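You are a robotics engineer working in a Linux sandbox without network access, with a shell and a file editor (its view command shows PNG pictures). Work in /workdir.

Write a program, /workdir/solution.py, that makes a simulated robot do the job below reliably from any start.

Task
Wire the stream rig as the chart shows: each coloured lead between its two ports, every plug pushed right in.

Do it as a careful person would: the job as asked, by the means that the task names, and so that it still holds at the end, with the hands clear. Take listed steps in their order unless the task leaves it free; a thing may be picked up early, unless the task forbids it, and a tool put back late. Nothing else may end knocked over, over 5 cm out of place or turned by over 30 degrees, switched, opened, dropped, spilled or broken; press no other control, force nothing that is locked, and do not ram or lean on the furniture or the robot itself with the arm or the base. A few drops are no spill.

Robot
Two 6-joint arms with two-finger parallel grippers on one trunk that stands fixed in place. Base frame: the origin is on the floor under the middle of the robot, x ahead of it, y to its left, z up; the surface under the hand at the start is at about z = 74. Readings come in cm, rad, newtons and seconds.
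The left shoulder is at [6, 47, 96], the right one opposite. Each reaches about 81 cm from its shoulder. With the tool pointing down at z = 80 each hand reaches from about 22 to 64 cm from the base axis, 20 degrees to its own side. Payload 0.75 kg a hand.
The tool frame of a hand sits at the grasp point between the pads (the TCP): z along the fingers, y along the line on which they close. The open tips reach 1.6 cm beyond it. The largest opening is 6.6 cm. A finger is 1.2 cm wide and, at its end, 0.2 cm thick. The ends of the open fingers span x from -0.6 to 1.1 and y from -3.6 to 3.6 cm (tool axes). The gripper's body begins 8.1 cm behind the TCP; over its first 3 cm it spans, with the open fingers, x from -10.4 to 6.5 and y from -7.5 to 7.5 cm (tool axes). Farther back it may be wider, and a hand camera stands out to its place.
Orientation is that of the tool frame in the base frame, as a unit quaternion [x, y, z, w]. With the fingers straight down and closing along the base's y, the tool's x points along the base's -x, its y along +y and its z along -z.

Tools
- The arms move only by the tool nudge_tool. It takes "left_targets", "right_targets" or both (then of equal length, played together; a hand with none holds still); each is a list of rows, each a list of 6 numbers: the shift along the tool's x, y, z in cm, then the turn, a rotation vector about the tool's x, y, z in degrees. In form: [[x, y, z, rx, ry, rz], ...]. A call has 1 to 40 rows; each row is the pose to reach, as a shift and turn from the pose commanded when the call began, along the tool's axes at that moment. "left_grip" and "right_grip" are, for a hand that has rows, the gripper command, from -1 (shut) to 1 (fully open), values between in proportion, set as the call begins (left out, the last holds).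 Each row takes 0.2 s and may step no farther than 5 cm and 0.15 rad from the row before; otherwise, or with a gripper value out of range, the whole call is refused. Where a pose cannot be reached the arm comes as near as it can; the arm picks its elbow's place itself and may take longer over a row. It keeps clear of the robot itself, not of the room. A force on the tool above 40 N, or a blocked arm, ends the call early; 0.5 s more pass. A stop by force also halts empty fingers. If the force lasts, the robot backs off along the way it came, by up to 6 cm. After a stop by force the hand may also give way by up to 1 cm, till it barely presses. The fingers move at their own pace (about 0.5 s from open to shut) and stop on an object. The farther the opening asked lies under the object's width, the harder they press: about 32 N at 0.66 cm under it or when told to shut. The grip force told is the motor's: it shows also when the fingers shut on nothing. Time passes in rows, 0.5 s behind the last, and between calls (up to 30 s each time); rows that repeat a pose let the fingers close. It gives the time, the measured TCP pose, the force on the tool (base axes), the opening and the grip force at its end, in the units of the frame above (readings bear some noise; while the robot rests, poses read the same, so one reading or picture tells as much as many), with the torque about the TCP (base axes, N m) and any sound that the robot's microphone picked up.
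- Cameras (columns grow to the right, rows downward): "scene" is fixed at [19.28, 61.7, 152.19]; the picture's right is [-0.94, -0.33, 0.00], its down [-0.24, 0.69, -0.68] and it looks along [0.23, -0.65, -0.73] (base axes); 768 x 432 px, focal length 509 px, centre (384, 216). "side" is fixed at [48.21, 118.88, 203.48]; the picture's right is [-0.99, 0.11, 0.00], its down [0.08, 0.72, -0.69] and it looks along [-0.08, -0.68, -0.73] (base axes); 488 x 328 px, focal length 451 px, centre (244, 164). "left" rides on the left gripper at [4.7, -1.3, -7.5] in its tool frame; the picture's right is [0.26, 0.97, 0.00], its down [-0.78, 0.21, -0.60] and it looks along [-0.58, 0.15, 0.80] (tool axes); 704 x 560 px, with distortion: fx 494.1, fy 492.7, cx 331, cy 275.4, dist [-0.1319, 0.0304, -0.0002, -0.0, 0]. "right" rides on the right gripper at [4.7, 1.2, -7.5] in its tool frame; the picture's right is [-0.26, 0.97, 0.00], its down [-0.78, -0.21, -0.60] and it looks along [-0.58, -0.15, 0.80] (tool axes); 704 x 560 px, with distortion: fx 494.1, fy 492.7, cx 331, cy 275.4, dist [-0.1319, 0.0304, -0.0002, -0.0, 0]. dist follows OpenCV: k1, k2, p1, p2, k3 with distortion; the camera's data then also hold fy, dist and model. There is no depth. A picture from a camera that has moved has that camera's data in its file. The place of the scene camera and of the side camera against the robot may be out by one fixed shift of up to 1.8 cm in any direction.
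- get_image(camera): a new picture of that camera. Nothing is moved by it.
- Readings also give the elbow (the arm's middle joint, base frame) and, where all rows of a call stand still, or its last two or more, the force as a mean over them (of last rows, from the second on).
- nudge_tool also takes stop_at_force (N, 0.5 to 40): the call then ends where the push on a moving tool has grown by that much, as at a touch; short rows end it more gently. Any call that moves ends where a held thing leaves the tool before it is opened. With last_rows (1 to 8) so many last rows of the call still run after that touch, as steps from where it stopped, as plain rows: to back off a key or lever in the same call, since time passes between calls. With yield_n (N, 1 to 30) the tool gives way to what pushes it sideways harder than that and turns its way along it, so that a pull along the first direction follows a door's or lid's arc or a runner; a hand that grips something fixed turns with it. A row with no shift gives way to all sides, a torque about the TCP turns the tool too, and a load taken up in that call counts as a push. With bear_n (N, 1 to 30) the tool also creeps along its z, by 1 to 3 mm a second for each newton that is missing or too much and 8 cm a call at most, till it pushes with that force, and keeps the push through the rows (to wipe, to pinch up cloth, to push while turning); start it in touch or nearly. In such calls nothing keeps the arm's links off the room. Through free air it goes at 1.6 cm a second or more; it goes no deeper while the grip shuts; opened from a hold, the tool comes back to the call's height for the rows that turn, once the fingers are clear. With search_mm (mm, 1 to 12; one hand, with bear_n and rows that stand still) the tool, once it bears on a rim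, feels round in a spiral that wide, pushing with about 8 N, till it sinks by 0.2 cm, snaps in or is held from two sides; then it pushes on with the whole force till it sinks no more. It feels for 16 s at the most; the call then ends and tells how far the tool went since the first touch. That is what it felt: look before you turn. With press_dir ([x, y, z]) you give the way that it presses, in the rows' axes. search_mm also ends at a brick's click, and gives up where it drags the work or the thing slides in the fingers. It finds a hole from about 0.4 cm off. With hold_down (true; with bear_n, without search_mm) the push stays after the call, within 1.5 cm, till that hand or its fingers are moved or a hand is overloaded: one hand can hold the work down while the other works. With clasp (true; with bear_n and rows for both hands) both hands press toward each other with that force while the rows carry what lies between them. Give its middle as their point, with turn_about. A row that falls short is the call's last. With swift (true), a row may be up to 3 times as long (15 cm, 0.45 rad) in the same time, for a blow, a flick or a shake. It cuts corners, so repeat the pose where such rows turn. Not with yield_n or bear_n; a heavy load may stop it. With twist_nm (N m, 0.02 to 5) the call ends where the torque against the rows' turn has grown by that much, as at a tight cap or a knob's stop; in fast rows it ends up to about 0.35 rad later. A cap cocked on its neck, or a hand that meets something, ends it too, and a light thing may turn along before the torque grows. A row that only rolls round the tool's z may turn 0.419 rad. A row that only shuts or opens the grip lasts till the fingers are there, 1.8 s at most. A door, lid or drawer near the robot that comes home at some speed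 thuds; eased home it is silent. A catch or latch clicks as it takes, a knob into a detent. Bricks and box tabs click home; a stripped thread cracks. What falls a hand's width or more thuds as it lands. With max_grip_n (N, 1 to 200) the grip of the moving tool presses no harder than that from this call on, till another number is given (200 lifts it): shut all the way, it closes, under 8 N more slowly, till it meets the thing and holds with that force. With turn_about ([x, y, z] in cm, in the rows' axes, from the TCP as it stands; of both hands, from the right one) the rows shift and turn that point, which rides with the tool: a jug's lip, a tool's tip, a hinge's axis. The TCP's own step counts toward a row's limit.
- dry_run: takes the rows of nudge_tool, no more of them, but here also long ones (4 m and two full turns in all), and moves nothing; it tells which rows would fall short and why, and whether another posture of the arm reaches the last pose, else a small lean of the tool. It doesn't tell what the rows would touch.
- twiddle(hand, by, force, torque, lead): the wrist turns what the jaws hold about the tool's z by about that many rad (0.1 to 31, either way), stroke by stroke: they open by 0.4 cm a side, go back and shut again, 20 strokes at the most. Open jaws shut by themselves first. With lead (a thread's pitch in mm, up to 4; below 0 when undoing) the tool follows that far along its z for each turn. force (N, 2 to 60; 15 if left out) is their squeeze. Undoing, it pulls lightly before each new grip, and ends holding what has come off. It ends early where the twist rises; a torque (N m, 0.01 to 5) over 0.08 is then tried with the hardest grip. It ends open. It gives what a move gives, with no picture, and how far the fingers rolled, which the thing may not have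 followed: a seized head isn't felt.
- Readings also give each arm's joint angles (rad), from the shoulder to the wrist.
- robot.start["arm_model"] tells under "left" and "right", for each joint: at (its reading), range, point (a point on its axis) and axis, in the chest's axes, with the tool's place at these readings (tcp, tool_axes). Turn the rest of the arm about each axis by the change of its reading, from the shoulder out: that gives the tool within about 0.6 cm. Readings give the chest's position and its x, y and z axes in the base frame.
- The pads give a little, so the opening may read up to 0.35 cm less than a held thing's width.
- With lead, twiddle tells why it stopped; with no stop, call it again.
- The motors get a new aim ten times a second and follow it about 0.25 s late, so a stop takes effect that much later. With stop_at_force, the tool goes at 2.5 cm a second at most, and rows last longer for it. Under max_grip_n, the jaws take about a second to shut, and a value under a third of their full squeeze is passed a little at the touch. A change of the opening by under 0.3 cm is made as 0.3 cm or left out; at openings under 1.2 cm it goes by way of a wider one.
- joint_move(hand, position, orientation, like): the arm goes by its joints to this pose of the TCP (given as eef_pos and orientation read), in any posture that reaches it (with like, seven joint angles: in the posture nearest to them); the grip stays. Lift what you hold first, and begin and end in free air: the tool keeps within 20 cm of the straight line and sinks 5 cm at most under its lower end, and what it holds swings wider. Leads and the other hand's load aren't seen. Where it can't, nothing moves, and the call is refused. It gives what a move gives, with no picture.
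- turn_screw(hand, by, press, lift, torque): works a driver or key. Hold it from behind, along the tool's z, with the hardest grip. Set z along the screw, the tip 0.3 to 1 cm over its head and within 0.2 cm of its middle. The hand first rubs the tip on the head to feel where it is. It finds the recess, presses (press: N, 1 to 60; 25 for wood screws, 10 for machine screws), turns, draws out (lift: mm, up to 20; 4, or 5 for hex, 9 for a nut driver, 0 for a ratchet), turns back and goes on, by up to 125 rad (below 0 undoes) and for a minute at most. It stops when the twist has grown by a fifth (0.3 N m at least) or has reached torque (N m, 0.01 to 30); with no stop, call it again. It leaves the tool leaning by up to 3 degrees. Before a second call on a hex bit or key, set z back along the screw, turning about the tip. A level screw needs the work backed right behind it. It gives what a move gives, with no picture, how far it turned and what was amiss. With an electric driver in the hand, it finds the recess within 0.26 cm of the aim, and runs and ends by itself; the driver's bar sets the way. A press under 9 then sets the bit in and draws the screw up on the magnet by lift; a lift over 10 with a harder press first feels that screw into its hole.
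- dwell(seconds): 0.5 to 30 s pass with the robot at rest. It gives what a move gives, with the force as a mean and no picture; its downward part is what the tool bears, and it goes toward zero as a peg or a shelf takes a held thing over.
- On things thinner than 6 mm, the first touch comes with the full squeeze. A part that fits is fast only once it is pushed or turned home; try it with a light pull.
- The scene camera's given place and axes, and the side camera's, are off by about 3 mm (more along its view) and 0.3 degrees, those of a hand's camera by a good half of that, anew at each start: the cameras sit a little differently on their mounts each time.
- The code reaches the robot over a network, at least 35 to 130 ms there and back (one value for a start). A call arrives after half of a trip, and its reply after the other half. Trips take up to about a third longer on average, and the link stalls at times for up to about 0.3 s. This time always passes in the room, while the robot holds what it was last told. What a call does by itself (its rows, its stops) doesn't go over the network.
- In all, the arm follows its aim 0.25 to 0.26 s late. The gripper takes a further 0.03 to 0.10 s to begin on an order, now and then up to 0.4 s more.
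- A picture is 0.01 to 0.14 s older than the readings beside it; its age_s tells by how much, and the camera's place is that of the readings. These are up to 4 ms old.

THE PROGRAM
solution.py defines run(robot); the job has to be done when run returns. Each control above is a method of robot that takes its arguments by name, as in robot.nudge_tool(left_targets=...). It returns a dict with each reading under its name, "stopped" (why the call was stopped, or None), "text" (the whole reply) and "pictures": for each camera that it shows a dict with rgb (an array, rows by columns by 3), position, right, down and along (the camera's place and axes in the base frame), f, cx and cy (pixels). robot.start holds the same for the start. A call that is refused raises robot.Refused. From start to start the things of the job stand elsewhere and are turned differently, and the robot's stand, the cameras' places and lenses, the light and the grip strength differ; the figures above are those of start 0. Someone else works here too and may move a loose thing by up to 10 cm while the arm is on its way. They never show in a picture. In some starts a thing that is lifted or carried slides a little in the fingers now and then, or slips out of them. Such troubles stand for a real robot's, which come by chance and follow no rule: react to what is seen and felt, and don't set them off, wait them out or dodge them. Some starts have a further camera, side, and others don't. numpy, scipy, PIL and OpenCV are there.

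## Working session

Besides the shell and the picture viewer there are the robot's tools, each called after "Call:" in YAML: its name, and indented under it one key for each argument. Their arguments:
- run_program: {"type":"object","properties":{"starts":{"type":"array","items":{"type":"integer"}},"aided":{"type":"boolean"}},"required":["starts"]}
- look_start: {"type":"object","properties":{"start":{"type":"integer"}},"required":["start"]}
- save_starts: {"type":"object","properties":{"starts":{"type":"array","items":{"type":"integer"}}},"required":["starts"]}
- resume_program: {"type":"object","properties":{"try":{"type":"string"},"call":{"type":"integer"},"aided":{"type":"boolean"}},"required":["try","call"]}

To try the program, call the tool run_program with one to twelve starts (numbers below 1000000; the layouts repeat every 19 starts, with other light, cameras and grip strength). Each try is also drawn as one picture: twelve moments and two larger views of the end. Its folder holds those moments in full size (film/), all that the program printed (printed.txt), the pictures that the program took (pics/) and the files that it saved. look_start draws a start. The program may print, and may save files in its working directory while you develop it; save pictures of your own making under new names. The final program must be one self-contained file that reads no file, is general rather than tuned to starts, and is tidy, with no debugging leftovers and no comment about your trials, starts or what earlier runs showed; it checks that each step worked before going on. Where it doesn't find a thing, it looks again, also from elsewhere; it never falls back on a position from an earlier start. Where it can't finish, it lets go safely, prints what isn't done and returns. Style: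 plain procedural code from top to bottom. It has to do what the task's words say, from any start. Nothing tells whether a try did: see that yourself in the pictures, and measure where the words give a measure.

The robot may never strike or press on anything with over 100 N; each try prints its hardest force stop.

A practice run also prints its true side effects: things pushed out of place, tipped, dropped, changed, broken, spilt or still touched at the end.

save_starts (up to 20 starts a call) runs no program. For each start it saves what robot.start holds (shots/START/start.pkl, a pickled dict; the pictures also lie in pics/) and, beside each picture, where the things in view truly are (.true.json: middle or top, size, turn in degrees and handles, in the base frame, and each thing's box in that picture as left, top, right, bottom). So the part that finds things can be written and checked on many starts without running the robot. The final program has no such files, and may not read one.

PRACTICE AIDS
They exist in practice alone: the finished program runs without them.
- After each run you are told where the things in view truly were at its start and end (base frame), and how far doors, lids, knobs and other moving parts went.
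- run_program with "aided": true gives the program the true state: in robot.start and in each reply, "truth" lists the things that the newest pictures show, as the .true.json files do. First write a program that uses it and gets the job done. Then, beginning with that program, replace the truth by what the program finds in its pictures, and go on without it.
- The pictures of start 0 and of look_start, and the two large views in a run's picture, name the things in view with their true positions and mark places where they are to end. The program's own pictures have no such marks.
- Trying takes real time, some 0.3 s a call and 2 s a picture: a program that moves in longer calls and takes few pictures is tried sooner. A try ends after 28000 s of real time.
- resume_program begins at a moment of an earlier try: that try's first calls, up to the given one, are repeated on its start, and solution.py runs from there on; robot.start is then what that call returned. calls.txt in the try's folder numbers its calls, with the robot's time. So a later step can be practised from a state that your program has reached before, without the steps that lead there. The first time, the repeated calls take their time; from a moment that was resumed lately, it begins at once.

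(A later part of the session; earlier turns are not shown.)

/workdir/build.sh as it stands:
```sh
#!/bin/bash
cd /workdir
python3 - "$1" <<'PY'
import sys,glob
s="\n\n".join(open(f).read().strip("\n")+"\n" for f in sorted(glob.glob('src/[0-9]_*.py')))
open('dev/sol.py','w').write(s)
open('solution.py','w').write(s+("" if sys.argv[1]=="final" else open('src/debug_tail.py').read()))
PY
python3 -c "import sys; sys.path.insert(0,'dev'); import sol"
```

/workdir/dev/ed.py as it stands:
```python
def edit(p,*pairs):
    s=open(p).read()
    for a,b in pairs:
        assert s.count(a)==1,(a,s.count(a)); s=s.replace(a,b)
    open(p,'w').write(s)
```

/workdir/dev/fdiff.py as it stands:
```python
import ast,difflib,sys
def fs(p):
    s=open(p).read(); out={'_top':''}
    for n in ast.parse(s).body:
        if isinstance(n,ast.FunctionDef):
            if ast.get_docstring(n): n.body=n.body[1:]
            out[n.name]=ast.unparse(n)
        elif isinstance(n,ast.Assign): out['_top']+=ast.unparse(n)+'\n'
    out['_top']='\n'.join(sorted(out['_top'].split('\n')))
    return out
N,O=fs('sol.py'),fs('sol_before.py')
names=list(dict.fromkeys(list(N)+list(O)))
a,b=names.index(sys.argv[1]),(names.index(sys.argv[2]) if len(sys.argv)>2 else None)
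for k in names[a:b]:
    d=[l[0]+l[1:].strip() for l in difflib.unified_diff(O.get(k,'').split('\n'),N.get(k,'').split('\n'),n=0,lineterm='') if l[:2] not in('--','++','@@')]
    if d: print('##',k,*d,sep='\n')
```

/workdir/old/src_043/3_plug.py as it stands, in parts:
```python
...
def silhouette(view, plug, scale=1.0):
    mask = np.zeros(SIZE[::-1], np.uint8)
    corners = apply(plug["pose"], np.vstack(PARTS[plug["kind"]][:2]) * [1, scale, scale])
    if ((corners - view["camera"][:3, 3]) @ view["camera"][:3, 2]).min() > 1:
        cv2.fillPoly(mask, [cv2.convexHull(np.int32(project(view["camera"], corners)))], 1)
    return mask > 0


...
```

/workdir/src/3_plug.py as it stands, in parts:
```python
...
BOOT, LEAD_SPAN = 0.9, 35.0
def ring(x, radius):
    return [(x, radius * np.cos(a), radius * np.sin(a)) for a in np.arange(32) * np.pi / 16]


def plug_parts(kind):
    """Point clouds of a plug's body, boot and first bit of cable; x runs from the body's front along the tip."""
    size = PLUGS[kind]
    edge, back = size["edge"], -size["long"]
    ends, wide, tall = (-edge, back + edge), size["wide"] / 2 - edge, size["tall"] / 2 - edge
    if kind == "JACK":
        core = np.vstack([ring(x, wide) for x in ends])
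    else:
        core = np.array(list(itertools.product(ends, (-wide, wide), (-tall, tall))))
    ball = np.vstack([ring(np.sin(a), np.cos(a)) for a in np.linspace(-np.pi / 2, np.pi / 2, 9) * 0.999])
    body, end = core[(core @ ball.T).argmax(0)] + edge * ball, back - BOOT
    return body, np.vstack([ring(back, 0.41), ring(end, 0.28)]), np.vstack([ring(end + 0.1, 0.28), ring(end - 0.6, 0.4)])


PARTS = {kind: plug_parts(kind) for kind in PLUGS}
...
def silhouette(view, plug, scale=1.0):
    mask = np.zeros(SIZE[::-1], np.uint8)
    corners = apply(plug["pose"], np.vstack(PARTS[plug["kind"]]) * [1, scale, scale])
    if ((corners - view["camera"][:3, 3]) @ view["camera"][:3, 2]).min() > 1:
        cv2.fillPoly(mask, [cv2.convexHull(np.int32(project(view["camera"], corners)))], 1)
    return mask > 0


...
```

```bash
cd /workdir && PYTHONPATH=dev python3 - <<'E'
from ed import edit
edit('src/3_plug.py',("""np.vstack(PARTS[plug["kind"]]) * [1, scale, scale]""","""np.vstack(PARTS[plug["kind"]][:2]) * [1, scale, scale]"""),
("""    body, end = core[(core @ ball.T).argmax(0)] + edge * ball, back - BOOT
    return body, np.vstack([ring(back, 0.41), ring(end, 0.28)]), np.vstack([ring(end + 0.1, 0.28), ring(end - 0.6, 0.4)])
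""","""    boot = np.vstack([ring(back, 0.41), ring(back - BOOT, 0.28)])
    cable = np.vstack([ring(back - BOOT + 0.1, 0.28), ring(back - BOOT - 0.6, 0.4)])
    return core[(core @ ball.T).argmax(0)] + edge * ball, boot, cable
"""))
E
./build.sh final; cd dev; python3 fdiff.py overhang read_chart | cut -c1-420
```

```text
##
trace
-def trace(toll, start, course, end=None):
+def trace(toll, start, yaw, end=None):
-lines, courses, costs, best = (start[None, None], np.array([course]), np.zeros(1), (np.inf, None))
+lines, courses, costs, best = (start[None, None], np.array([yaw]), np.zeros(1), (np.inf, None))
-lines, courses, costs = (np.concatenate([lines[parents[keep]], points[keep, None]], 1), courses[keep], costs[keep])
+lines = np.concatenate([lines[parents[keep]], points[keep, None]], 1)
+courses, costs = (courses[keep], costs[keep])
##
cable_from
-return np.transpose([np.interp(np.arange(0, len(cable) - 1, CELL / 0.5), np.arange(len(cable)), column) for column in cable.T])
+stations = np.arange(0, len(cable) - 1, CELL / 0.5)
+return np.transpose([np.interp(stations, np.arange(len(cable)), column) for column in cable.T])
##
lost_mate
-yaw = course(cable, len(cable) - 4)
-pose = frame(turn([0, 0, yaw]), [*cable[-1], 0.6]) @ frame(position=[PLUGS[plug['kind']]['long'] + BOOT, 0, 0])
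+end = frame(turn([0, 0, course(cable, len(cable) - 4)]), [*cable[-1], 0.6])
+pose = end @ frame(position=[PLUGS[plug['kind']]['long'] + BOOT, 0, 0])
##
follow_lead
-own, size = (covers[plugs[0]['colour']], PLUGS[plugs[0]['kind']])
-cable = cable_from(covers, seen, plugs[1])[::-1] if 'lost' in plugs[0] else cable_from(covers, seen, plugs[0], plugs[1]['root'])
+colour, size = (plugs[0]['colour'], PLUGS[plugs[0]['kind']])
+if 'lost' in plugs[0]:
+cable = cable_from(covers, seen, plugs[1])[::-1]
+else:
+cable = cable_from(covers, seen, plugs[0], plugs[1]['root'])
-shown = np.where(seen[cell_of(line)] & ~bare, sample(own, (across - TABLE[0, 0, :2])[..., ::-1] / CELL).max(0), HALF_SHOWN)
+shown = sample(covers[colour], (across - TABLE[0, 0, :2])[..., ::-1] / CELL).max(0)
+shown = np.where(seen[cell_of(line)] & ~bare, shown, HALF_SHOWN)
-return (line, np.full(len(line), HALF_SHOWN) if plugs[0]['colour'] == 'black' else shown)
+return (line, np.full(len(line), HALF_SHOWN) if colour == 'black' else shown)
##
finger_zone
-side, out, ahead = np.meshgrid([1, -1], size['wide'] / 2 + reach, np.linspace(-0.9, 0.5, 5) - size['long'] / 2, indexing='ij')
+stations = np.linspace(-0.9, 0.5, 5) - size['long'] / 2
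+side, out, ahead = np.meshgrid([1, -1], size['wide'] / 2 + reach, stations, indexing='ij')
##
describe_table
-under, crowded, passes = (np.zeros((len(leads),) * 2, bool), np.zeros((len(plugs), len(leads))), [[] for _ in leads])
-for a, b in zip(*np.nonzero(1 - np.eye(len(leads)))):
+under, passes = (np.zeros((len(leads),) * 2, bool), [[] for _ in leads])
+for a, b in itertools.permutations(range(len(leads)), 2):
+crowded = np.zeros((len(plugs), len(leads)))
-gaps = [np.linalg.norm(line[:, None] - zone[:, :2], axis=2).min(1) - 0.5 * (abs(np.arange(len(line)) - len(line) / 2) > 80) for line, _ in leads]
-crowded[k] = [np.clip(1.5 - 2 * gap.min(), 0, 1) * (lead != k // 2) for lead, gap in enumerate(gaps)]
+for lead, (line, _) in enumerate(leads):
+thick = abs(np.arange(len(line)) - len(line) / 2) > 80
+gaps = np.linalg.norm(line[:, None] - zone[:, :2], axis=2).min(1) - 0.5 * thick
+crowded[k, lead] = np.clip(1.5 - 2 * gaps.min(), 0, 1) * (lead != k // 2)
##
reach_costs
-return np.stack([awkward + stretching(np.hypot(x - back * np.cos(yaw) - shoulder(job, hand)[0], y - back * np.sin(yaw) - shoulder(job, hand)[1])) for hand in HANDS for back, awkward in ((5.5, 0), (9.5, 0.05), (14, 0.3))], -1)
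+costs = []
+for hand, (back, awkward) in itertools.product(HANDS, ((5.5, 0), (9.5, 0.05), (14, 0.3))):
+base = shoulder(job, hand)
+costs.append(awkward + stretching(np.hypot(x - back * np.cos(yaw) - base[0], y - back * np.sin(yaw) - base[1])))
+return np.stack(costs, -1)
##
lift_costs
-shoulders = np.array([shoulder(job, hand) for hand in HANDS])
-return stretching(np.sqrt((APEX_X + 12 - shoulders[:, 0]) ** 2 + (abs(y[:, None] - shoulders[:, 1]) - 14) ** 2 + (36 - shoulders[:, 2]) ** 2))
+base = np.transpose([shoulder(job, hand) for hand in HANDS])
+aside = abs(y[:, None] - base[1]) - 14
+return stretching(np.sqrt((APEX_X + 12 - base[0]) ** 2 + aside ** 2 + (36 - base[2]) ** 2))
##
hemmed
-def hemmed(state, rig, x, y):
+def hemmed(state, facts, x, y):
-cables = rig.homes - rig.ends * sag * (rig.homes - rig.homes[rig.mates]) ** 2 / 120 * state['seated'][:, rig.mates]
-return ((1.5 + 4.5 * near) * np.clip(1 - abs(y[:, None] - cables) / (2.8 + 2.7 * near), 0, 1) * state['seated']).sum(1)
+spans = facts.homes - facts.homes[facts.mates]
+cables = facts.homes - facts.ends * sag * spans ** 2 / 120 * state['seated'][:, facts.mates]
+close = np.clip(1 - abs(y[:, None] - cables) / (2.8 + 2.7 * near), 0, 1)
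+return ((1.5 + 4.5 * near) * close * state['seated']).sum(1)
##
unbegun
-
+def unbegun(state):
+return ~(state['seated'][:, ::2] | state['seated'][:, 1::2])
##
half_done
-
+def half_done(state):
+return state['seated'][:, ::2] ^ state['seated'][:, 1::2]
##
outlook
-def outlook(state, rig):
-y, extent, waiting = (state['y'], state['extent'], ~(state['seated'][:, ::2] | state['seated'][:, 1::2]))
-pulls = pulling((rig.homes - y[:, rig.mates]) * rig.ends, (rig.homes - y) * rig.ends)
+def outlook(state, facts):
+y, waiting = (state['y'], unbegun(state))
+pulls = pulling((facts.homes - y[:, facts.mates]) * facts.ends, (facts.homes - y) * facts.ends)
+astray = np.minimum(np.minimum(pulls[:, ::2], pulls[:, 1::2]), 1.2) + 2 * (abs(y - facts.homes)[:, ::2] > HAND_SPAN)
-in_way = np.minimum(overlap(extent[:, :, None], rig.beds) / 3, 1) * pairs
-astray = np.minimum(np.minimum(pulls[:, ::2], pulls[:, 1::2]), 1.2) + 2 * (abs(y - rig.homes)[:, ::2] > HAND_SPAN)
-return ((astray + 0.5 * state['under'].any(2)) * waiting + 0.4 * np.minimum(in_way, in_way.swapaxes(1, 2)).sum(2) + 0.3 * in_way.max(2)).sum(1)
+in_way = np.minimum(overlap(state['extent'][:, :, None], facts.beds) / 3, 1) * pairs
+mutual = np.minimum(in_way, in_way.swapaxes(1, 2))
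+return ((astray + 0.5 * state['under'].any(2)) * waiting + 0.4 * mutual.sum(2) + 0.3 * in_way.max(2)).sum(1)
##
lay
-def lay(state, rig, lead, extent, move):
+def lay(state, lead, extent, move):
##
seatings
-def seatings(job, rig, states):
+def seatings(job, facts, states):
-x, y, yaw, seated = (state[key] for key in ('x', 'y', 'yaw', 'seated'))
-lead, mate, end, home = (plug // 2, plug ^ 1, rig.ends[plug], rig.homes[plug])
-first, span, fresh = (~seated[rows, mate], (home - y[rows, mate]) * end, ~state['moved'][rows, lead])
-outward, reach = ((home - y[rows, plug]) * end, reach_costs(job, x[rows, plug], y[rows, plug], yaw[rows, plug]) + rig.at_port[plug])
-state['cost'] += np.minimum(reach.min(1), rig.at_port[plug].min(1) + 2) + hemmed(state, rig, x[rows, plug], y[rows, plug]) + first * (pulling(span, outward) + (seated[:, ::2] ^ seated[:, 1::2]).sum(1)) + fresh * (rig.awkward[plug] + (rig.crowded[plug] * ~state['moved']).sum(1)) + (state['under'][rows, lead] * (0.7 + 3 * unfinished(state))).sum(1)
+x, y, yaw = (state['x'], state['y'], state['yaw'])
+lead, mate, end, home = (plug // 2, plug ^ 1, facts.ends[plug], facts.homes[plug])
+first, fresh = (~state['seated'][rows, mate], ~state['moved'][rows, lead])
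+span, outward = ((home - y[rows, mate]) * end, (home - y[rows, plug]) * end)
+reach = reach_costs(job, x[rows, plug], y[rows, plug], yaw[rows, plug]) + facts.at_port[plug]
+state['cost'] += np.minimum(reach.min(1), facts.at_port[plug].min(1) + 2) + hemmed(state, facts, x[rows, plug], y[rows, plug]) + first * (pulling(span, outward) + half_done(state).sum(1)) + fresh * (facts.awkward[plug] + (facts.crowded[plug] * ~state['moved']).sum(1)) + (state['under'][rows, lead] * (0.7 + 3 * unfinished(state))).sum(1)
-y[rows, plug], seated[rows, plug] = (home, True)
+y[rows, plug], state['seated'][rows, plug] = (home, True)
-swept = overlap(np.c_[np.minimum(before, after)[:, 0], np.maximum(before, after)[:, 1]][:, None], state['extent']) * unfinished(state)
+passed = np.c_[np.minimum(before, after)[:, 0], np.maximum(before, after)[:, 1]]
+swept = overlap(passed[:, None], state['extent']) * unfinished(state)
-covered = lay(state, rig, lead, after, np.c_[plug, np.full(len(plug), np.nan)])
+covered = lay(state, lead, after, np.c_[plug, np.full(len(plug), np.nan)])
-return state | {'total': state['cost'] + outlook(state, rig)}
+return state | {'total': state['cost'] + outlook(state, facts)}
##
carryings
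-def carryings(job, rig, states):
-seated = states['seated']
-free = ~(seated[:, ::2] | seated[:, 1::2]) & (~(seated[:, ::2] ^ seated[:, 1::2]).any(1) | ~states['moved'].any(1))[:, None]
-state, rows, lead, place = branch(states, free[..., None] & np.isfinite(PLACES))
+def carryings(job, facts, states):
+free = unbegun(states) & (~half_done(states).any(1) | ~states['moved'].any(1))[:, None]
+state, rows, lead, place = branch(states, free[..., None].repeat(len(PLACES), 2))
-x, y, sides = (np.full(len(lead), LAID_X), state['y'][rows[:, None], plugs].mean(1), goal[:, None] + [LAID_SPAN / 2, -LAID_SPAN / 2])
-reach = lift_costs(job, y) + rig.at_place[place]
-state['cost'] += 1 + reach.min(1) + np.where(fresh, rig.tiresome[lead], rig.again) + sum((hemmed(state, rig, x, side) for side in sides.T)) / 2 + 0.08 * np.maximum(0, abs(goal) - 33) + (state['under'][rows, lead] * (2 + 4 * unfinished(state))).sum(1)
+sides = goal[:, None] + [LAID_SPAN / 2, -LAID_SPAN / 2]
+reach = lift_costs(job, state['y'][rows[:, None], plugs].mean(1)) + facts.at_place[place]
+state['cost'] += 1 + reach.min(1) + np.where(fresh, facts.tiresome[lead], facts.again) + sum((hemmed(state, facts, np.full(len(lead), LAID_X), side) for side in sides.T)) / 2 + (state['under'][rows, lead] * (2 + 4 * unfinished(state))).sum(1)
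-covered = lay(state, rig, lead, sides[:, ::-1] + [-1.2, 1.2], np.c_[2 * lead, goal])
+covered = lay(state, lead, sides[:, ::-1] + [-1.2, 1.2], np.c_[2 * lead, goal])
-return state | {'total': state['cost'] + outlook(state, rig)}
+return state | {'total': state['cost'] + outlook(state, facts)}
##
best_states
-keep = order[np.sort(np.unique((traits @ np.sin(np.arange(traits.shape[1]) + 1)).round(6), return_index=True)[1])[:count]]
+keys = (traits @ np.sin(np.arange(traits.shape[1]) + 1)).round(6)
+keep = order[np.sort(np.unique(keys, return_index=True)[1])[:count]]
##
gather_facts
-
+def gather_facts(job, table):
+plugs, mates = (table.plugs, np.arange(len(table.plugs)) ^ 1)
+homes = np.float32([PORTS[plug['port']]['y'] for plug in plugs])
+lost = np.array(['lost' in plug for plug in plugs])
+awkward = [1.2 * job.misses[plug['port']] + 0.6 * job.offers[plug['port']] + 2 * (abs(plug['pose'][2, 2]) < 0.5) + 4 * (abs(heading(plug['pose'])) > 1.75) for plug in plugs]
+tiresome = [0.5 * job.carries[colour] + np.clip(nearest_pinch(job) - line[len(line) // 2, 0], 0, 2) for colour, line in table.lines.items()]
+return SimpleNamespace(homes=homes, mates=mates, ends=np.resize(np.int8([1, -1]), len(plugs)), beds=homes.reshape(-1, 2)[:, ::-1] + np.float32([-1.5, 1.5]), crowded=table.crowded, at_port=reach_costs(job, -1.4, homes), at_place=lift_costs(job, PLACES), awkward=awkward + 4 * (lost | lost[mates]), tiresome=np.array(tiresome), again=0.3 + max(0, nearest_pinch(job) - APEX_X) / 2)
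##
plan
-plugs = table.plugs
-homes = np.float32([PORTS[plug['port']]['y'] for plug in plugs])
+plugs, facts = (table.plugs, gather_facts(job, table))
-yaw = np.float32([[heading(plug['pose']) for plug in plugs]])
-mates, lost = (np.arange(len(plugs)) ^ 1, np.array(['lost' in plug for plug in plugs]))
-awkward = [1.2 * job.misses[plug['port']] + 0.6 * job.offers[plug['port']] + 2 * (abs(plug['pose'][2, 2]) < 0.5) for plug in plugs]
-rig = SimpleNamespace(homes=homes, mates=mates, ends=np.resize(np.int8([1, -1]), len(plugs)), beds=homes.reshape(-1, 2)[:, ::-1] + np.float32([-1.5, 1.5]), at_port=reach_costs(job, -1.4, homes), at_place=lift_costs(job, PLACES), crowded=table.crowded, again=0.3 + max(0, nearest_pinch(job) - APEX_X) / 2, awkward=awkward + 4 * (lost | lost[mates]) + 4 * (abs(yaw[0]) > 1.75), tiresome=np.array([0.5 * job.carries[colour
-states = {'x': x, 'y': y, 'yaw': yaw, 'extent': np.float32([[(line[:, 1].min() - 0.6, line[:, 1].max() + 0.6) for line in table.lines.values()]]), 'seated': np.array([[plug['port'] in job.gaps for plug in plugs]]), 'moved': np.zeros((1, len(plugs) // 2), bool), 'under': table.under[None], 'cost': np.zeros(1), 'moves': np.full((1, 5 * len(plugs), 2), -1, np.float32)}
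+extents = [(line[:, 1].min() - 0.6, line[:, 1].max() + 0.6) for line in table.lines.values()]
+states = {'x': x, 'y': y, 'yaw': np.float32([[heading(plug['pose']) for plug in plugs]]), 'seated': np.array([[plug['port'] in job.gaps for plug in plugs]]), 'extent': np.float32([extents]), 'moved': np.zeros((1, len(extents)), bool), 'under': table.under[None], 'cost': np.zeros(1), 'moves': np.full((1, 5 * len(plugs), 2), -1, np.float32)}
-wired = [seatings(job, rig, states)]
+wired = [seatings(job, facts, states)]
-states = best_states([carryings(job, rig, states)], BEAM // 3)
-wired.append(seatings(job, rig, states))
+states = best_states([carryings(job, facts, states)], BEAM // 3)
+wired.append(seatings(job, facts, states))
-job.plan_cost = states['total'][0] if 'total' in states else 0
##
unhookings
-lead, size = (number // 2, PLUGS[plug['kind']])
-line = lines[lead][::-1] if number % 2 else lines[lead]
-passes = sorted(((len(line) - 2 - k if number % 2 else k, margin, other) for k, margin, other in table.passes[lead]))
-held = next((k for k, margin, _ in passes if margin < 0), 0)
+lead, size, port = (number // 2, PLUGS[plug['kind']], plug['port'])
+line, passes = (lines[lead], table.passes[lead])
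+if number % 2:
+line, passes = (line[::-1], [(len(line) - 2 - k, margin, other) for k, margin, other in passes])
+held = min((k for k, margin, _ in passes if margin < 0), default=0)
-if plug['port'] in job.gaps or 'lost' in plug or (not undone) or (not 30 < held < len(line) - 25):
+if port in job.gaps or 'lost' in plug or (not undone) or (not 30 < held < len(line) - 25):
-things = np.vstack([np.c_[other, np.full(len(other), 0.25)] for other in others] + [[*along(other, -back)[:2], 0.9] for other in table.plugs if other is not plug for back in (0, 1.3, 2.6)])
+bodies = [along(other, -back) for other in table.plugs if other is not plug for back in (0, 1.3, 2.6)]
+things = np.vstack([np.c_[other, np.full(len(other), 0.25)] for other in others] + [[x, y, 0.9] for x, y, _ in bodies])
-tip = line[pivot] + (pivot * CELL + more) * np.array([np.cos(yaw), np.sin(yaw)])
-leg = np.linspace(tip, line[pivot], pivot)
+way = np.array([np.cos(yaw), np.sin(yaw)])
+tip = line[pivot] + (pivot * CELL + more) * way
+leg, place = (np.linspace(tip, line[pivot], pivot), np.r_[tip - (size['tip'] + size['long'] / 2) * way, yaw])
-place = np.r_[tip - (size['tip'] + size['long'] / 2) * np.array([np.cos(yaw), np.sin(yaw)]), yaw]
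-bend = abs(wrapped(yaw - course(line, pivot) - np.pi))
-cost = 0.7 * (made.sum() - undone) + 1.5 * max(0, 1.2 - gap) + 0.8 * bend ** 2 + 0.15 * abs(more) + 0.3 * abs(yaw) + table.crowded[number].sum() + 1.2 * job.misses[plug['port']] + 0.5 * job.unhooked[plug['port']]
+bend = wrapped(yaw - course(line, pivot) - np.pi)
+cost = 0.7 * (made.sum() - undone) + 1.5 * max(0, 1.2 - gap) + 0.8 * bend ** 2 + 0.15 * abs(more) + 0.3 * abs(yaw) + table.crowded[number].sum() + 1.2 * job.misses[port] + 0.5 * job.unhooked[port]
```

```bash
cd /workdir/dev; python3 fdiff.py read_chart | cut -c1-420
```

```text
##
read_chart
-gaps = (marks[1:] + marks[:-1]) // 2
-score = np.mean([np.roll(ink, -k, 1) for k in marks], 0) - np.mean([np.roll(ink + unseen, -k, 1) for k in gaps], 0)
-row, column = np.unravel_index(score[:, 200:-200].argmax(), score[:, 200:-200].shape)
+on_marks = np.mean([np.roll(ink, -k, 1) for k in marks], 0)
+between = np.mean([np.roll(ink + unseen, -k, 1) for k in (marks[1:] + marks[:-1]) // 2], 0)
+score = (on_marks - between)[:, 200:-200]
+row, column = np.unravel_index(score.argmax(), score.shape)
##
view_from
-pose = first_reachable(job, hand, (frame(attitude(np.radians(tilt + more), -0.25 * SIDE[hand]), [x, y + SIDE[hand] * aside, z]) for aside in range(0, 40, 3) for more in (0, 10, -10)))
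-if pose is None:
-raise Amiss(f"the {hand} hand can't get to its lookout")
-take_turn(job, hand)
-travel(job, hand, pose, 6.6)
-return look(job, hand)
+for aside, more in itertools.product(range(0, 40, 3), (0, 10, -10)):
+pose = frame(attitude(np.radians(tilt + more), -0.25 * SIDE[hand]), [x, y + SIDE[hand] * aside, z])
+if np.isfinite(strain(job, hand, pose, WIDE_OPEN)):
+take_turn(job, hand)
+travel(job, hand, pose, WIDE_OPEN)
+return look(job, hand)
+raise Amiss(f"the {hand} hand can't get to its lookout")
##
seated
-return {'colour': job.wiring[port], 'kind': PORTS[port]['kind'], 'pose': seat(port, job.gaps.get(port, 0)), 'port': port}
+pose = seat(port, job.gaps.get(port, 0))
+return {'colour': job.wiring[port], 'kind': PORTS[port]['kind'], 'pose': pose, 'port': port}
##
choose_grip
-wide = PLUGS[kind]['wide']
-for hand in hands:
-for tilt in np.radians([15, 10, 20, 25, 30, 35, 40, 45, 0, -10]):
-grasp, end = (upright(plug) @ hold(kind, tilt), target @ hold(kind, tilt))
-barred = cramped(job, grasp) or (middle(plug)[2] < PORT_Z - 1 and beneath(job, apply(grasp, hand_points(wide + 1.2))))
-cost = np.inf if barred else 3 * abs(tilt - np.radians(17))
-for pose, opening in ((end, wide), (grasp, wide + 1.4), (lookout(grasp), 6.6), (raised(grasp, CARRY_Z), wide), (raised(frame(position=[-3, 0, 0]) @ end, CARRY_Z), wide)):
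-cost += strain(job, hand, pose, opening) if cost < best[0] else 0
-if cost < best[0]:
-best = (cost, hand, tilt)
+wide, low = (PLUGS[kind]['wide'], middle(plug)[2] < PORT_Z - 1)
+for hand, tilt in itertools.product(hands, np.radians([15, 10, 20, 25, 30, 35, 40, 45, 0, -10])):
+grasp, end = (upright(plug) @ hold(kind, tilt), target @ hold(kind, tilt))
+barred = cramped(job, grasp) or (low and beneath(job, apply(grasp, hand_points(wide + 1.2))))
+cost = np.inf if barred else 3 * abs(tilt - np.radians(17))
+short = frame(position=[-3, 0, 0]) @ end
+for pose, opening in ((end, wide), (grasp, wide + 1.4), (lookout(grasp), WIDE_OPEN), (raised(grasp, CARRY_Z), wide), (raised(short, CARRY_Z), wide)):
+cost += strain(job, hand, pose, opening) if cost < best[0] else 0
+if cost < best[0]:
+best = (cost, hand, tilt)
##
gap_at
-near = np.linalg.norm(view['camera'][:3, 3] - seat(port)[:3, 3]) < 30
+reaches = (14, 8, 5, 4) if np.linalg.norm(view['camera'][:3, 3] - seat(port)[:3, 3]) < 30 else (5, 4)
-fits = [fit_plug(view, job.wiring[port], PORTS[port]['kind'], seat(port, out), spread, (14, 8, 5, 4) if near else (5, 4)) for out in outs]
+fits = [fit_plug(view, job.wiring[port], PORTS[port]['kind'], seat(port, out), spread, reaches) for out in outs]
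##
inspect
-travel(job, hand, frame(position=[0, aside * SIDE[hand], aside]) @ lookout(seat(port) @ hold(plug['kind'], tilt)), 6.6)
+pose = frame(position=[0, aside * SIDE[hand], aside]) @ lookout(seat(port) @ hold(plug['kind'], tilt))
+travel(job, hand, pose, WIDE_OPEN)
##
without_seated
-return view | {'clear': view['clear'] & ~np.any([silhouette(view, seated(job, port), 1.2) for port in job.gaps], 0)}
+covered = np.any([silhouette(view, seated(job, port), 1.2) for port in job.gaps], 0)
+return view | {'clear': view['clear'] & ~covered}
##
note_plugs
-fit['worth'] -= 0.25 * sum((blank == colour and np.linalg.norm(middle(fit) - spot) < 2 for blank, spot in job.blanks))
+fit['worth'] -= 0.25 * sum((np.linalg.norm(middle(fit) - spot) < 2 for spot in job.blanks[colour]))
##
search
-near = np.mean([middle(plug)[1] for plug in job.loose[colour]] or [PORTS[port]['y'] for port in ports_of(job, colour)])
+homes = [PORTS[port]['y'] for port in ports_of(job, colour)]
+near = np.mean([middle(plug)[1] for plug in job.loose[colour]] or homes)
##
forget
-
+def forget(job, colour, spot):
+job.loose[colour] = [plug for plug in job.loose[colour] if np.linalg.norm(middle(plug) - spot) > 1]
##
find_again
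-colour, spot = (plug['colour'], middle(plug))
-travel(job, hand, lookout(upright(plug) @ hold(plug['kind'], tilt)), 6.6)
+colour, kind, spot = (plug['colour'], plug['kind'], middle(plug))
+travel(job, hand, lookout(upright(plug) @ hold(kind, tilt)), WIDE_OPEN)
-fits = find_plugs(view, colour, plug['kind']) + [fit_lying(view, colour, plug['kind'], *spot[:2], heading(plug['pose']))]
+fits = find_plugs(view, colour, kind) + [fit_lying(view, colour, kind, *spot[:2], heading(plug['pose']))]
-fit['worth'] += 0.15 * (np.linalg.norm(middle(fit) - spot) < 0.6 and np.linalg.norm(tail(fit) - tail(plug)) < 0.8 and (fit['worth'] < 0.5))
+unmoved = np.linalg.norm(middle(fit) - spot) < 0.6 and np.linalg.norm(tail(fit) - tail(plug)) < 0.8
+fit['worth'] += 0.15 * (unmoved and fit['worth'] < 0.5)
-job.loose[colour] = [other for other in job.loose[colour] if np.linalg.norm(middle(other) - spot) > 1] + found
+forget(job, colour, spot)
+job.loose[colour] += found
-job.blanks.append((colour, spot))
+job.blanks[colour].append(spot)
##
overlay
-points = apply(upright(plug), np.dstack([ahead - size['long'] / 2, across, np.full(ahead.shape, size['tall'] / 2 + 0.2)]))
+points = np.dstack([ahead - size['long'] / 2, across, np.full(ahead.shape, size['tall'] / 2 + 0.2)])
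-taken = (sample(others, project(view['camera'], points)) > 0.5) & ((ahead < size['long'] / 2 - 0.5) | (abs(across) > bore + 0.2))
-end, over = (size['long'] / 2 + size['tip'], taken & (abs(across) < size['wide'] / 2 + 0.3))
-distance = np.hypot(1.3 * ahead, across) + 9 * cv2.dilate(np.uint8(taken), np.ones((17, 11), np.uint8))
-entry = np.array([ahead.flat[distance.argmin()], across.flat[distance.argmin()], 0]) if (over & (abs(ahead) < 0.9)).sum() > 10 else None
+taken = sample(others, project(view['camera'], apply(upright(plug), points))) > 0.5
+taken &= (ahead < size['long'] / 2 - 0.5) | (abs(across) > bore + 0.2)
+end, over, entry = (size['long'] / 2 + size['tip'], taken & (abs(across) < size['wide'] / 2 + 0.3), None)
+if (over & (abs(ahead) < 0.9)).sum() > 10:
+distance = np.hypot(1.3 * ahead, across) + 9 * cv2.dilate(np.uint8(taken), np.ones((17, 11), np.uint8))
+entry = np.array([ahead.flat[distance.argmin()], across.flat[distance.argmin()], 0])
##
take_hold
-settle(job, hand, raised(grasp, grasp[2, 3] + 2.0), 0.2, opening=size['wide'] + sum(room))
+settle(job, hand, raised(grasp, grasp[2, 3] + 2.0), 0.2, 4, 3.0, size['wide'] + sum(room))
-job.held = plug | {'hand': hand, 'pose': frame(attitude(np.arctan2(held[2, 0], -held[0, 0])).T, held[:3, 3] * [1, 0, 1])}
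+squared = frame(attitude(np.arctan2(held[2, 0], -held[0, 0])).T, held[:3, 3] * [1, 0, 1])
+job.held = plug | {'hand': hand, 'pose': squared}
##
spread_out
-plug, hand = (job.held, job.held['hand'])
-others = job.loose[plug['colour']] + [seated(job, port) for port in ports_of(job, plug['colour']) if port in job.gaps]
+colour, port, hand = (job.held['colour'], job.held['port'], job.held['hand'])
+mates = job.loose[colour] + [seated(job, other) for other in ports_of(job, colour) if other in job.gaps]
-mate = middle(others[0])[1] if others else here
-first = np.sign(here - mate + 0.001) * (-1) ** job.spreads[plug['port']]
-job.spreads[plug['port']] += 1
+there = middle(mates[0])[1] if mates else here
+first = np.copysign(1, here - there) * (-1) ** job.spreads[port]
+job.spreads[port] += 1
-place = lying(plug['kind'], -14, mate + side * span, side * yaw)
+place = lying(job.held['kind'], -14, there + side * span, side * yaw)
-if overhang(place[:3, 3]) < -4 and (not cramped(job, goal)) and all((np.isfinite(strain(job, hand, pose, 3)) for pose in (goal, raised(goal, CARRY_Z)))):
+cost = strain(job, hand, goal, 3) + strain(job, hand, raised(goal, CARRY_Z), 3)
+if np.isfinite(cost) and overhang(place[:3, 3]) < -4 and (not cramped(job, goal)):
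-raise Amiss(f"the {plug['colour']} lead stands on edge")
+raise Amiss(f'the {colour} lead stands on edge')
##
other_leads
-
+def other_leads(table, colour):
+return np.max([cover for other, cover in table.covers.items() if other != colour], 0)
##
resting_place
-def resting_place(job, table, plug, place):
+def resting_place(job, table, plug, spot):
-steps = np.array([(x, y, -share * place[2]) for x in (0, -1.5, 1.5, -3, 3.5, -5) for y in (0, -1, 1, -2, 2, -4.5, 4.5, -7, 7) for share in (0, 0.7)])
-steps = steps[place[0] + steps[:, 0] < -PLUGS[kind]['tip'] - 3.5]
-costs = 3 * crowding(table, plug['colour'])[cell_of(place + steps)] + abs(steps) @ [0.08, 0.12, 0.8]
-costs += sum((np.maximum(0, 1.5 - np.linalg.norm((place + steps)[:, :2] - tried, axis=1) / 2) for tried in job.laid[plug['port']]))
+steps = np.array(list(itertools.product((0, -1.5, 1.5, -3, 3.5, -5), (0, -1, 1, -2, 2, -4.5, 4.5, -7, 7), (0, -0.7 * spot[2]))))
+steps = steps[spot[0] + steps[:, 0] < -PLUGS[kind]['tip'] - 3.5]
+crowding = cv2.blur(np.float32(other_leads(table, plug['colour'])), (17, 17))
+costs = 3 * crowding[cell_of(spot + steps)] + abs(steps) @ [0.08, 0.12, 0.8]
+for tried in job.laid[plug['port']]:
+costs += np.maximum(0, 1.5 - np.linalg.norm((spot + steps)[:, :2] - tried, axis=1) / 2)
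-x, y, yaw = place + steps[k]
-later = plug | {'pose': lying(kind, x, y, np.copysign(sprung(x, abs(y - mates[0])), y - mates[0]) if mates else yaw)}
-cost = costs[k] + 0.3 * choose_grip(job, plug, lying(kind, x, y, yaw))[0] + 0.1 * min(choose_grip(job, later, seat(plug['port']))[0], 20)
-best = min(best, (cost, lying(kind, x, y, yaw)), key=lambda option: option[0])
+x, y, yaw = spot + steps[k]
+place = lying(kind, x, y, yaw)
+later = lying(kind, x, y, np.copysign(sprung(x, abs(y - mates[0])), y - mates[0]) if mates else yaw)
+onward = choose_grip(job, plug | {'pose': later}, seat(plug['port']))[0]
+cost = costs[k] + 0.3 * choose_grip(job, plug, place)[0] + 0.1 * min(onward, 20)
+if cost < best[0]:
+best = (cost, place)
##
see_held
-spread = axes @ np.diag([0.5, 0.2, 0.3, 0.015, 0.06, 0.012]) ** 2 @ axes.T
-fits = [fit_plug(view, colour, kind, tool @ held, spread, (20, 10, 5, 4))]
+spread, reaches = (axes @ np.diag([0.5, 0.2, 0.3, 0.015, 0.06, 0.012]) ** 2 @ axes.T, (20, 10, 5, 4))
+fits = [fit_plug(view, colour, kind, tool @ held, spread, reaches)]
-fits += [fit_plug(view, colour, kind, tool @ held @ frame(turn([0, pitch, 0]), [x, 0, -1.5 * pitch]), spread, (20, 10, 5, 4)) for x in (-0.7, 0, 0.7) for pitch in (-0.25, 0, 0.25)]
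+slips = [frame(turn([0, pitch, 0]), [x, 0, -1.5 * pitch]) for x in (-0.7, 0, 0.7) for pitch in (-0.25, 0, 0.25)]
+fits += [fit_plug(view, colour, kind, tool @ held @ slip, spread, reaches) for slip in slips]
##
tip_depth
-
+def tip_depth(job, trim):
+pose = inverse(trim) @ tool_pose(job, job.held['hand']) @ job.held['pose']
+return apply(pose, [PLUGS[job.held['kind']]['tip'], 0, 0])[0]
##
shove
-force, depth = (3, tip_of(job, trim)[0])
+force, depth = (3, tip_depth(job, trim))
-before, depth = (depth, tip_of(job, trim)[0])
+before, depth = (depth, tip_depth(job, trim))
##
move_plug
-while back < 6 and beneath(job, apply(upright(plug), np.mgrid[-size['long']:size['tip'] + 0.4:0.3, -0.8:0.9:0.8, :1].reshape(3, -1).T - [back, 0, 0])):
+footprint = np.mgrid[-size['long']:size['tip'] + 0.4:0.3, -0.8:0.9:0.8, :1].reshape(3, -1).T
+while back < 6 and beneath(job, apply(upright(plug), footprint - [back, 0, 0])):
-job.loose[colour] = [other for other in job.loose[colour] if np.linalg.norm(middle(other) - middle(plug)) > 1]
+forget(job, colour, middle(plug))
-return spread_out(job)
-if place is not None:
+spread_out(job)
+elif place is not None:
-return put_down(job, place)
-swing(job, hand, raised(before_port(job, 4), height))
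-if not plug_in(job, False):
-job.silent.add(port)
-job.misses[port] = job.offers[port] = 0
-inspect(job, port)
+put_down(job, place)
+else:
+swing(job, hand, raised(before_port(job, 4), height))
+if not plug_in(job, False):
+job.silent.add(port)
+job.misses[port] = job.offers[port] = 0
+inspect(job, port)
##
ajar
-return [port for port, gap in job.gaps.items() if port in job.silent or gap > (SNUG if len(job.gaps) == len(PORTS) and port not in job.pushed else HOME)]
+last = len(job.gaps) == len(PORTS)
+return [port for port, gap in job.gaps.items() if port in job.silent or gap > (SNUG if last and port not in job.pushed else HOME)]
##
push_again
-if port in ajar(job):
-job.silent.discard(port)
-job.pushed |= {port} if len(job.gaps) == len(PORTS) else set()
-plug = seated(job, port)
-_, hand, tilt = choose_grip(job, plug, seat(port))
-if hand is None:
-raise Amiss(f"{PORTS[port]['name']} is out of reach")
-take_turn(job, hand)
-travel(job, hand, lookout(plug['pose'] @ hold(plug['kind'], tilt)))
-take_hold(job, hand, plug, tilt, (0.55, 0.55))
-del job.gaps[port]
-job.checked.clear()
-plug_in(job, True)
-inspect(job, port)
+if port not in ajar(job):
+return
+job.silent.discard(port)
+if len(job.gaps) == len(PORTS):
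+job.pushed.add(port)
+plug = seated(job, port)
+_, hand, tilt = choose_grip(job, plug, seat(port))
+if hand is None:
+raise Amiss(f"{PORTS[port]['name']} is out of reach")
+take_turn(job, hand)
+travel(job, hand, lookout(plug['pose'] @ hold(plug['kind'], tilt)))
+take_hold(job, hand, plug, tilt, (0.55, 0.55))
+del job.gaps[port]
+job.checked.clear()
+plug_in(job, True)
+inspect(job, port)
##
choose_pinch
-others = np.max([cover for other, cover in table.covers.items() if other != colour], 0)
+others, patch = (other_leads(table, colour), np.mgrid[-2.4:-0.7:0.2, -1.6:1.7:0.2, :1].reshape(3, -1).T)
-zone = apply(lying('JACK', *line[k], course(line, k)), np.mgrid[-2.4:-0.7:0.2, -1.6:1.7:0.2, :1].reshape(3, -1).T)
+zone = apply(lying('JACK', *line[k], course(line, k)), patch)
-route = route_from(k, lying('JACK', *line[k], course(line, k) + yaw) @ hold('JACK', tilt, 0))
+route = route_from(line, k, lying('JACK', *line[k], course(line, k) + yaw) @ hold('JACK', tilt, 0))
+if cramped(job, route[0]) or any((beneath(job, apply(pose, hand_points(PINCH))) for pose in route)):
+continue
-cost = np.inf if cramped(job, route[0]) or any((beneath(job, apply(pose, hand_points(PINCH))) for pose in route)) else extra
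-cost += sum((2 * max(0, 1 - np.linalg.norm(step_between(pose, route[0]) / [3, 3, 3, 0.4, 0.4, 0.4])) for pose in job.slips[hand]))
+cost = extra
+for pose in job.slips[hand]:
+cost += 2 * max(0, 1 - np.linalg.norm(step_between(pose, route[0]) / [3, 3, 3, 0.4, 0.4, 0.4]))
-return best
+return best[1:]
##
take_cable
+grasp, height = (route[0], route[0][2, 3])
-job.slips[hand].append(route[0])
-travel(job, hand, raised(route[0], route[0][2, 3] + 3), PINCH)
-settle(job, hand, raised(route[0], route[0][2, 3] + 0.6), 0.35, 2, 1.2)
-go(job, hand, raised(route[0], route[0][2, 3] + 0.1), 1.2)
-nudge(job, hand, [[0.0] * 6] * 8, bear_n=2, press_dir=(-route[0][2, :3]).tolist())
-passed = [raised(route[0], route[0][2, 3] + 1)]
+job.slips[hand].append(grasp)
+travel(job, hand, raised(grasp, height + 3), PINCH)
+settle(job, hand, raised(grasp, height + 0.6), 0.35, 2, 1.2)
+go(job, hand, raised(grasp, height + 0.1), 1.2)
+nudge(job, hand, [[0.0] * 6] * 8, bear_n=2, press_dir=(-grasp[2, :3]).tolist())
+if tool_pose(job, hand)[2, 3] > height + 0.8 or not 0.15 < grip(job, hand, 0) < 0.65:
+let_go(job, hand)
+raise Amiss(f'the {colour} cable was not pinched properly')
+job.loose[colour], passed = ([], [raised(grasp, height + 1)])
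-if tool_pose(job, hand)[2, 3] > route[0][2, 3] + 0.8 or not 0.15 < grip(job, hand, 0) < 0.65:
-passed = []
-raise Amiss(f'the {colour} cable was not pinched properly')
-job.loose[colour] = []
##
carry_route
-def carry_route(line, k, grasp, y):
+def carry_route(y, line, k, grasp):
##
tug_route
-
+def tug_route(shift, lift, line, k, grasp):
+held, spin = (frame(position=[*-line[k], 0]) @ grasp, turn([0, 0, np.clip(-wrapped(course(line, k) + np.pi), -1, 1)]))
+x = max(line[k, 0] + shift, APEX_X) if shift < 0 else min(line[k, 0] + shift, -10)
+y = np.clip(line[k, 1], lift - 42, 42 - lift)
+return [grasp, raised(grasp, grasp[2, 3] + lift), frame(spin, [x, y, lift]) @ held, frame(spin, [x, y, 1]) @ held]
##
tug
-colour, x = (plug['colour'], middle(plug)[0])
-shift, lift = (12, 12) if overhang(middle(plug)) > -2 else (-6, 1) if x > -14 else (4, 1)
+colour = plug['colour']
+shift, lift = (12, 12) if overhang(middle(plug)) > -2 else (-6, 1) if middle(plug)[0] > -14 else (4, 1)
-
-def route_from(k, grasp):
-held, spin = (frame(position=[*-line[k], 0]) @ grasp, turn([0, 0, np.clip(-wrapped(course(line, k) + np.pi), -1, 1)]))
-there = [max(line[k, 0] + shift, APEX_X) if shift < 0 else min(line[k, 0] + shift, -10), np.clip(line[k, 1], lift - 42, 42 - lift)]
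-return [grasp, raised(grasp, grasp[2, 3] + lift), frame(spin, [*there, lift]) @ held, frame(spin, [*there, 1]) @ held]
-_, hand, route = choose_pinch(job, table, colour, line, [(k, k / 20) for k in range(40, len(line) - 50, 5)], route_from)
+stations = [(k, k / 20) for k in range(40, len(line) - 50, 5)]
+hand, route = choose_pinch(job, table, colour, line, stations, partial(tug_route, shift, lift))
##
handle
-spot = np.array([LAID_X, np.median([y + np.clip(home - y, -3, 3), home, -rig_pose(job)[1, 3]]), 0.5 * heading(plug['pose'])])
+nearer = np.median([y + np.clip(home - y, -3, 3), home, -rig_pose(job)[1, 3]])
+spot = np.array([LAID_X, nearer, 0.5 * heading(plug['pose'])])
##
carry
-_, hand, route = choose_pinch(job, table, colour, line, stations, lambda k, grasp: carry_route(line, k, grasp, goal))
+hand, route = choose_pinch(job, table, colour, line, stations, partial(carry_route, goal))
-pull = 4 + 1.5 * max(0, nearest_pinch(job) - line[half, 0])
-handle(job, table, plug, np.array([min(middle(plug)[0] + pull, -6), np.clip(middle(plug)[1], -28, 28), 0.5 * heading(plug['pose'])]))
+x = min(middle(plug)[0] + 4 + 1.5 * max(0, nearest_pinch(job) - line[half, 0]), -6)
+handle(job, table, plug, np.array([x, np.clip(middle(plug)[1], -28, 28), 0.5 * heading(plug['pose'])]))
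##
rescue
-if 'lost' in plug and overhang(middle(plug)) > 0 and (job.rescues[plug['colour']] < 9):
-job.rescues[plug['colour']] += 1
-if table.plugs[number ^ 1]['port'] in job.gaps or job.rescues[plug['colour']] % 4 == 0:
+colour, mate = (plug['colour'], table.plugs[number ^ 1])
+if 'lost' in plug and overhang(middle(plug)) > 0 and (job.rescues[colour] < 9):
+job.rescues[colour] += 1
+if mate['port'] in job.gaps or job.rescues[colour] % 4 == 0:
-carry(job, table, plug['colour'], np.clip(middle(table.plugs[number ^ 1])[1], -27, 27))
+carry(job, table, colour, np.clip(middle(mate)[1], -27, 27))
##
unhook
-for _, number, spot in unhookings(job, table)[:40] if job.unhooked.total() < 12 else ():
+for _, number, spot in unhookings(job, table)[:40] if sum(job.unhooked.values()) < 12 else ():
##
next_step
-for plug, y in [] if rescue(job, table) or unhook(job, table) else plan(job, table)[:1]:
+moves = [] if rescue(job, table) or unhook(job, table) else plan(job, table)
+for plug, y in moves[:1]:
-inspect(job, unchecked[unchecked[1:2] == [unchecked[0] + 1]])
+beside = unchecked[0] + 1
+inspect(job, beside if beside in unchecked else unchecked[0])
+return False
##
recover
+job.held = None
-job.held = None
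##
new_job
-
+def new_job(robot):
+return SimpleNamespace(robot=robot, reading=robot.start, arms={hand: load_arm(robot.start, hand) for hand in HANDS}, lag={hand: np.zeros(6) for hand in HANDS}, errors=np.zeros(len(PRIOR)), doubt=np.diag(PRIOR ** 2), sightings=[], wiring=None, loose={}, held=None, gaps={}, checked=set(), silent=set(), pushed=set(), misses=Counter(), offers=Counter(), carries=Counter(), unhooked=Counter(), rescues=Counter(), spreads=C
##
run
-job = SimpleNamespace(robot=robot, reading=robot.start, arms={hand: load_arm(robot.start, hand) for hand in HANDS}, lag={hand: np.zeros(6) for hand in HANDS}, errors=np.zeros(28), doubt=np.diag(PRIOR ** 2), sightings=[], wiring=None, gaps={}, checked=set(), loose={}, blanks=[], held=None, misses=Counter(), carries=Counter(), unhooked=Counter(), offers=Counter(), rescues=Counter(), spreads=Counter(), silent=set(), pu
-done, last_trouble = (False, None)
+job, done, last_trouble = (new_job(robot), False, None)
-print('Not done:', ', '.join((port['name'] for k, port in enumerate(PORTS) if job.gaps.get(k, 1) > HOME)) or 'the last check', f'(last trouble: {last_trouble}).')
+undone = ', '.join((port['name'] for k, port in enumerate(PORTS) if job.gaps.get(k, 1) > HOME))
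+print(f"Not done: {undone or 'the last check'} (last trouble: {last_trouble}).")
##
mirrored
-def mirrored(sheet, word, y, height, width, colour):
-return write(sheet[::-1], word, y, (len(sheet) - 1) / TEXELS - 0.3 - height, width, colour)
+
##
first_reachable
-def first_reachable(job, hand, poses):
-return next((pose for pose in poses if np.isfinite(strain(job, hand, pose, 6.6))), None)
+
##
crowding
-def crowding(table, colour):
-return cv2.blur(np.float32(np.max([cover for other, cover in table.covers.items() if other != colour], 0)), (17, 17))
+
##
tip_of
-def tip_of(job, trim):
-pose = inverse(trim) @ tool_pose(job, job.held['hand']) @ job.held['pose']
-return apply(pose, [PLUGS[job.held['kind']]['tip'], 0, 0]) - seat(job.held['port'])[:3, 3]
+
```

```bash
cd /workdir/dev && python3 t_reg.py 2>&1 | head -14; cd .. && ./build.sh dbg && awk 'length>120{print FILENAME": "FNR": "length}' dev/sol.py
```

```text
front 0.0 top 0.0 marks 0.0 True
LAN [np.float64(0.0), np.float64(0.0), np.float64(0.0)]
USB [np.float64(0.0), np.float64(0.0), np.float64(0.0)]
VIDEO [np.float64(0.0), np.float64(0.0), np.float64(0.0)]
JACK [np.float64(0.0), np.float64(0.0), np.float64(0.0)]
0 find_bearings/look [2.49450131661888e-08, 0.0, 1.4542695531361005e-05, 0.0, 0.0, 0.0] 11
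2 find_bearings/view_from/look [5.590965201918152e-08, 0.0, 3.7854562933148372e-06, 0.0, 0.0, 0.0] 12
3 find_bearings/view_from/look [5.501969368992832e-08, 0.0, 2.6845943947861883e-06, 0.0, 0.0, 0.0] 4
10 survey/look [3.244849011707629e-08, 0.0, 5.3829337431920976e-08, 0.0, 0.0, 0.0] 10
11 survey/look [1.725391207685334e-08, 0.0, 1.996856213715148e-05, 0.0, 0.0, 0.0] 8
12 move_plug/find_again/look [5.107337130993983e-08, 0.0, 1.3480243714170115e-05, 0.0, 0.0, 0.0] 4
14 survey/look [5.6029239914323625e-08, 0.0, 4.4563062076008464e-05, 0.0, 0.0, 0.0] 9
/036_start57 True True 3
/036_start57 True True 0
```

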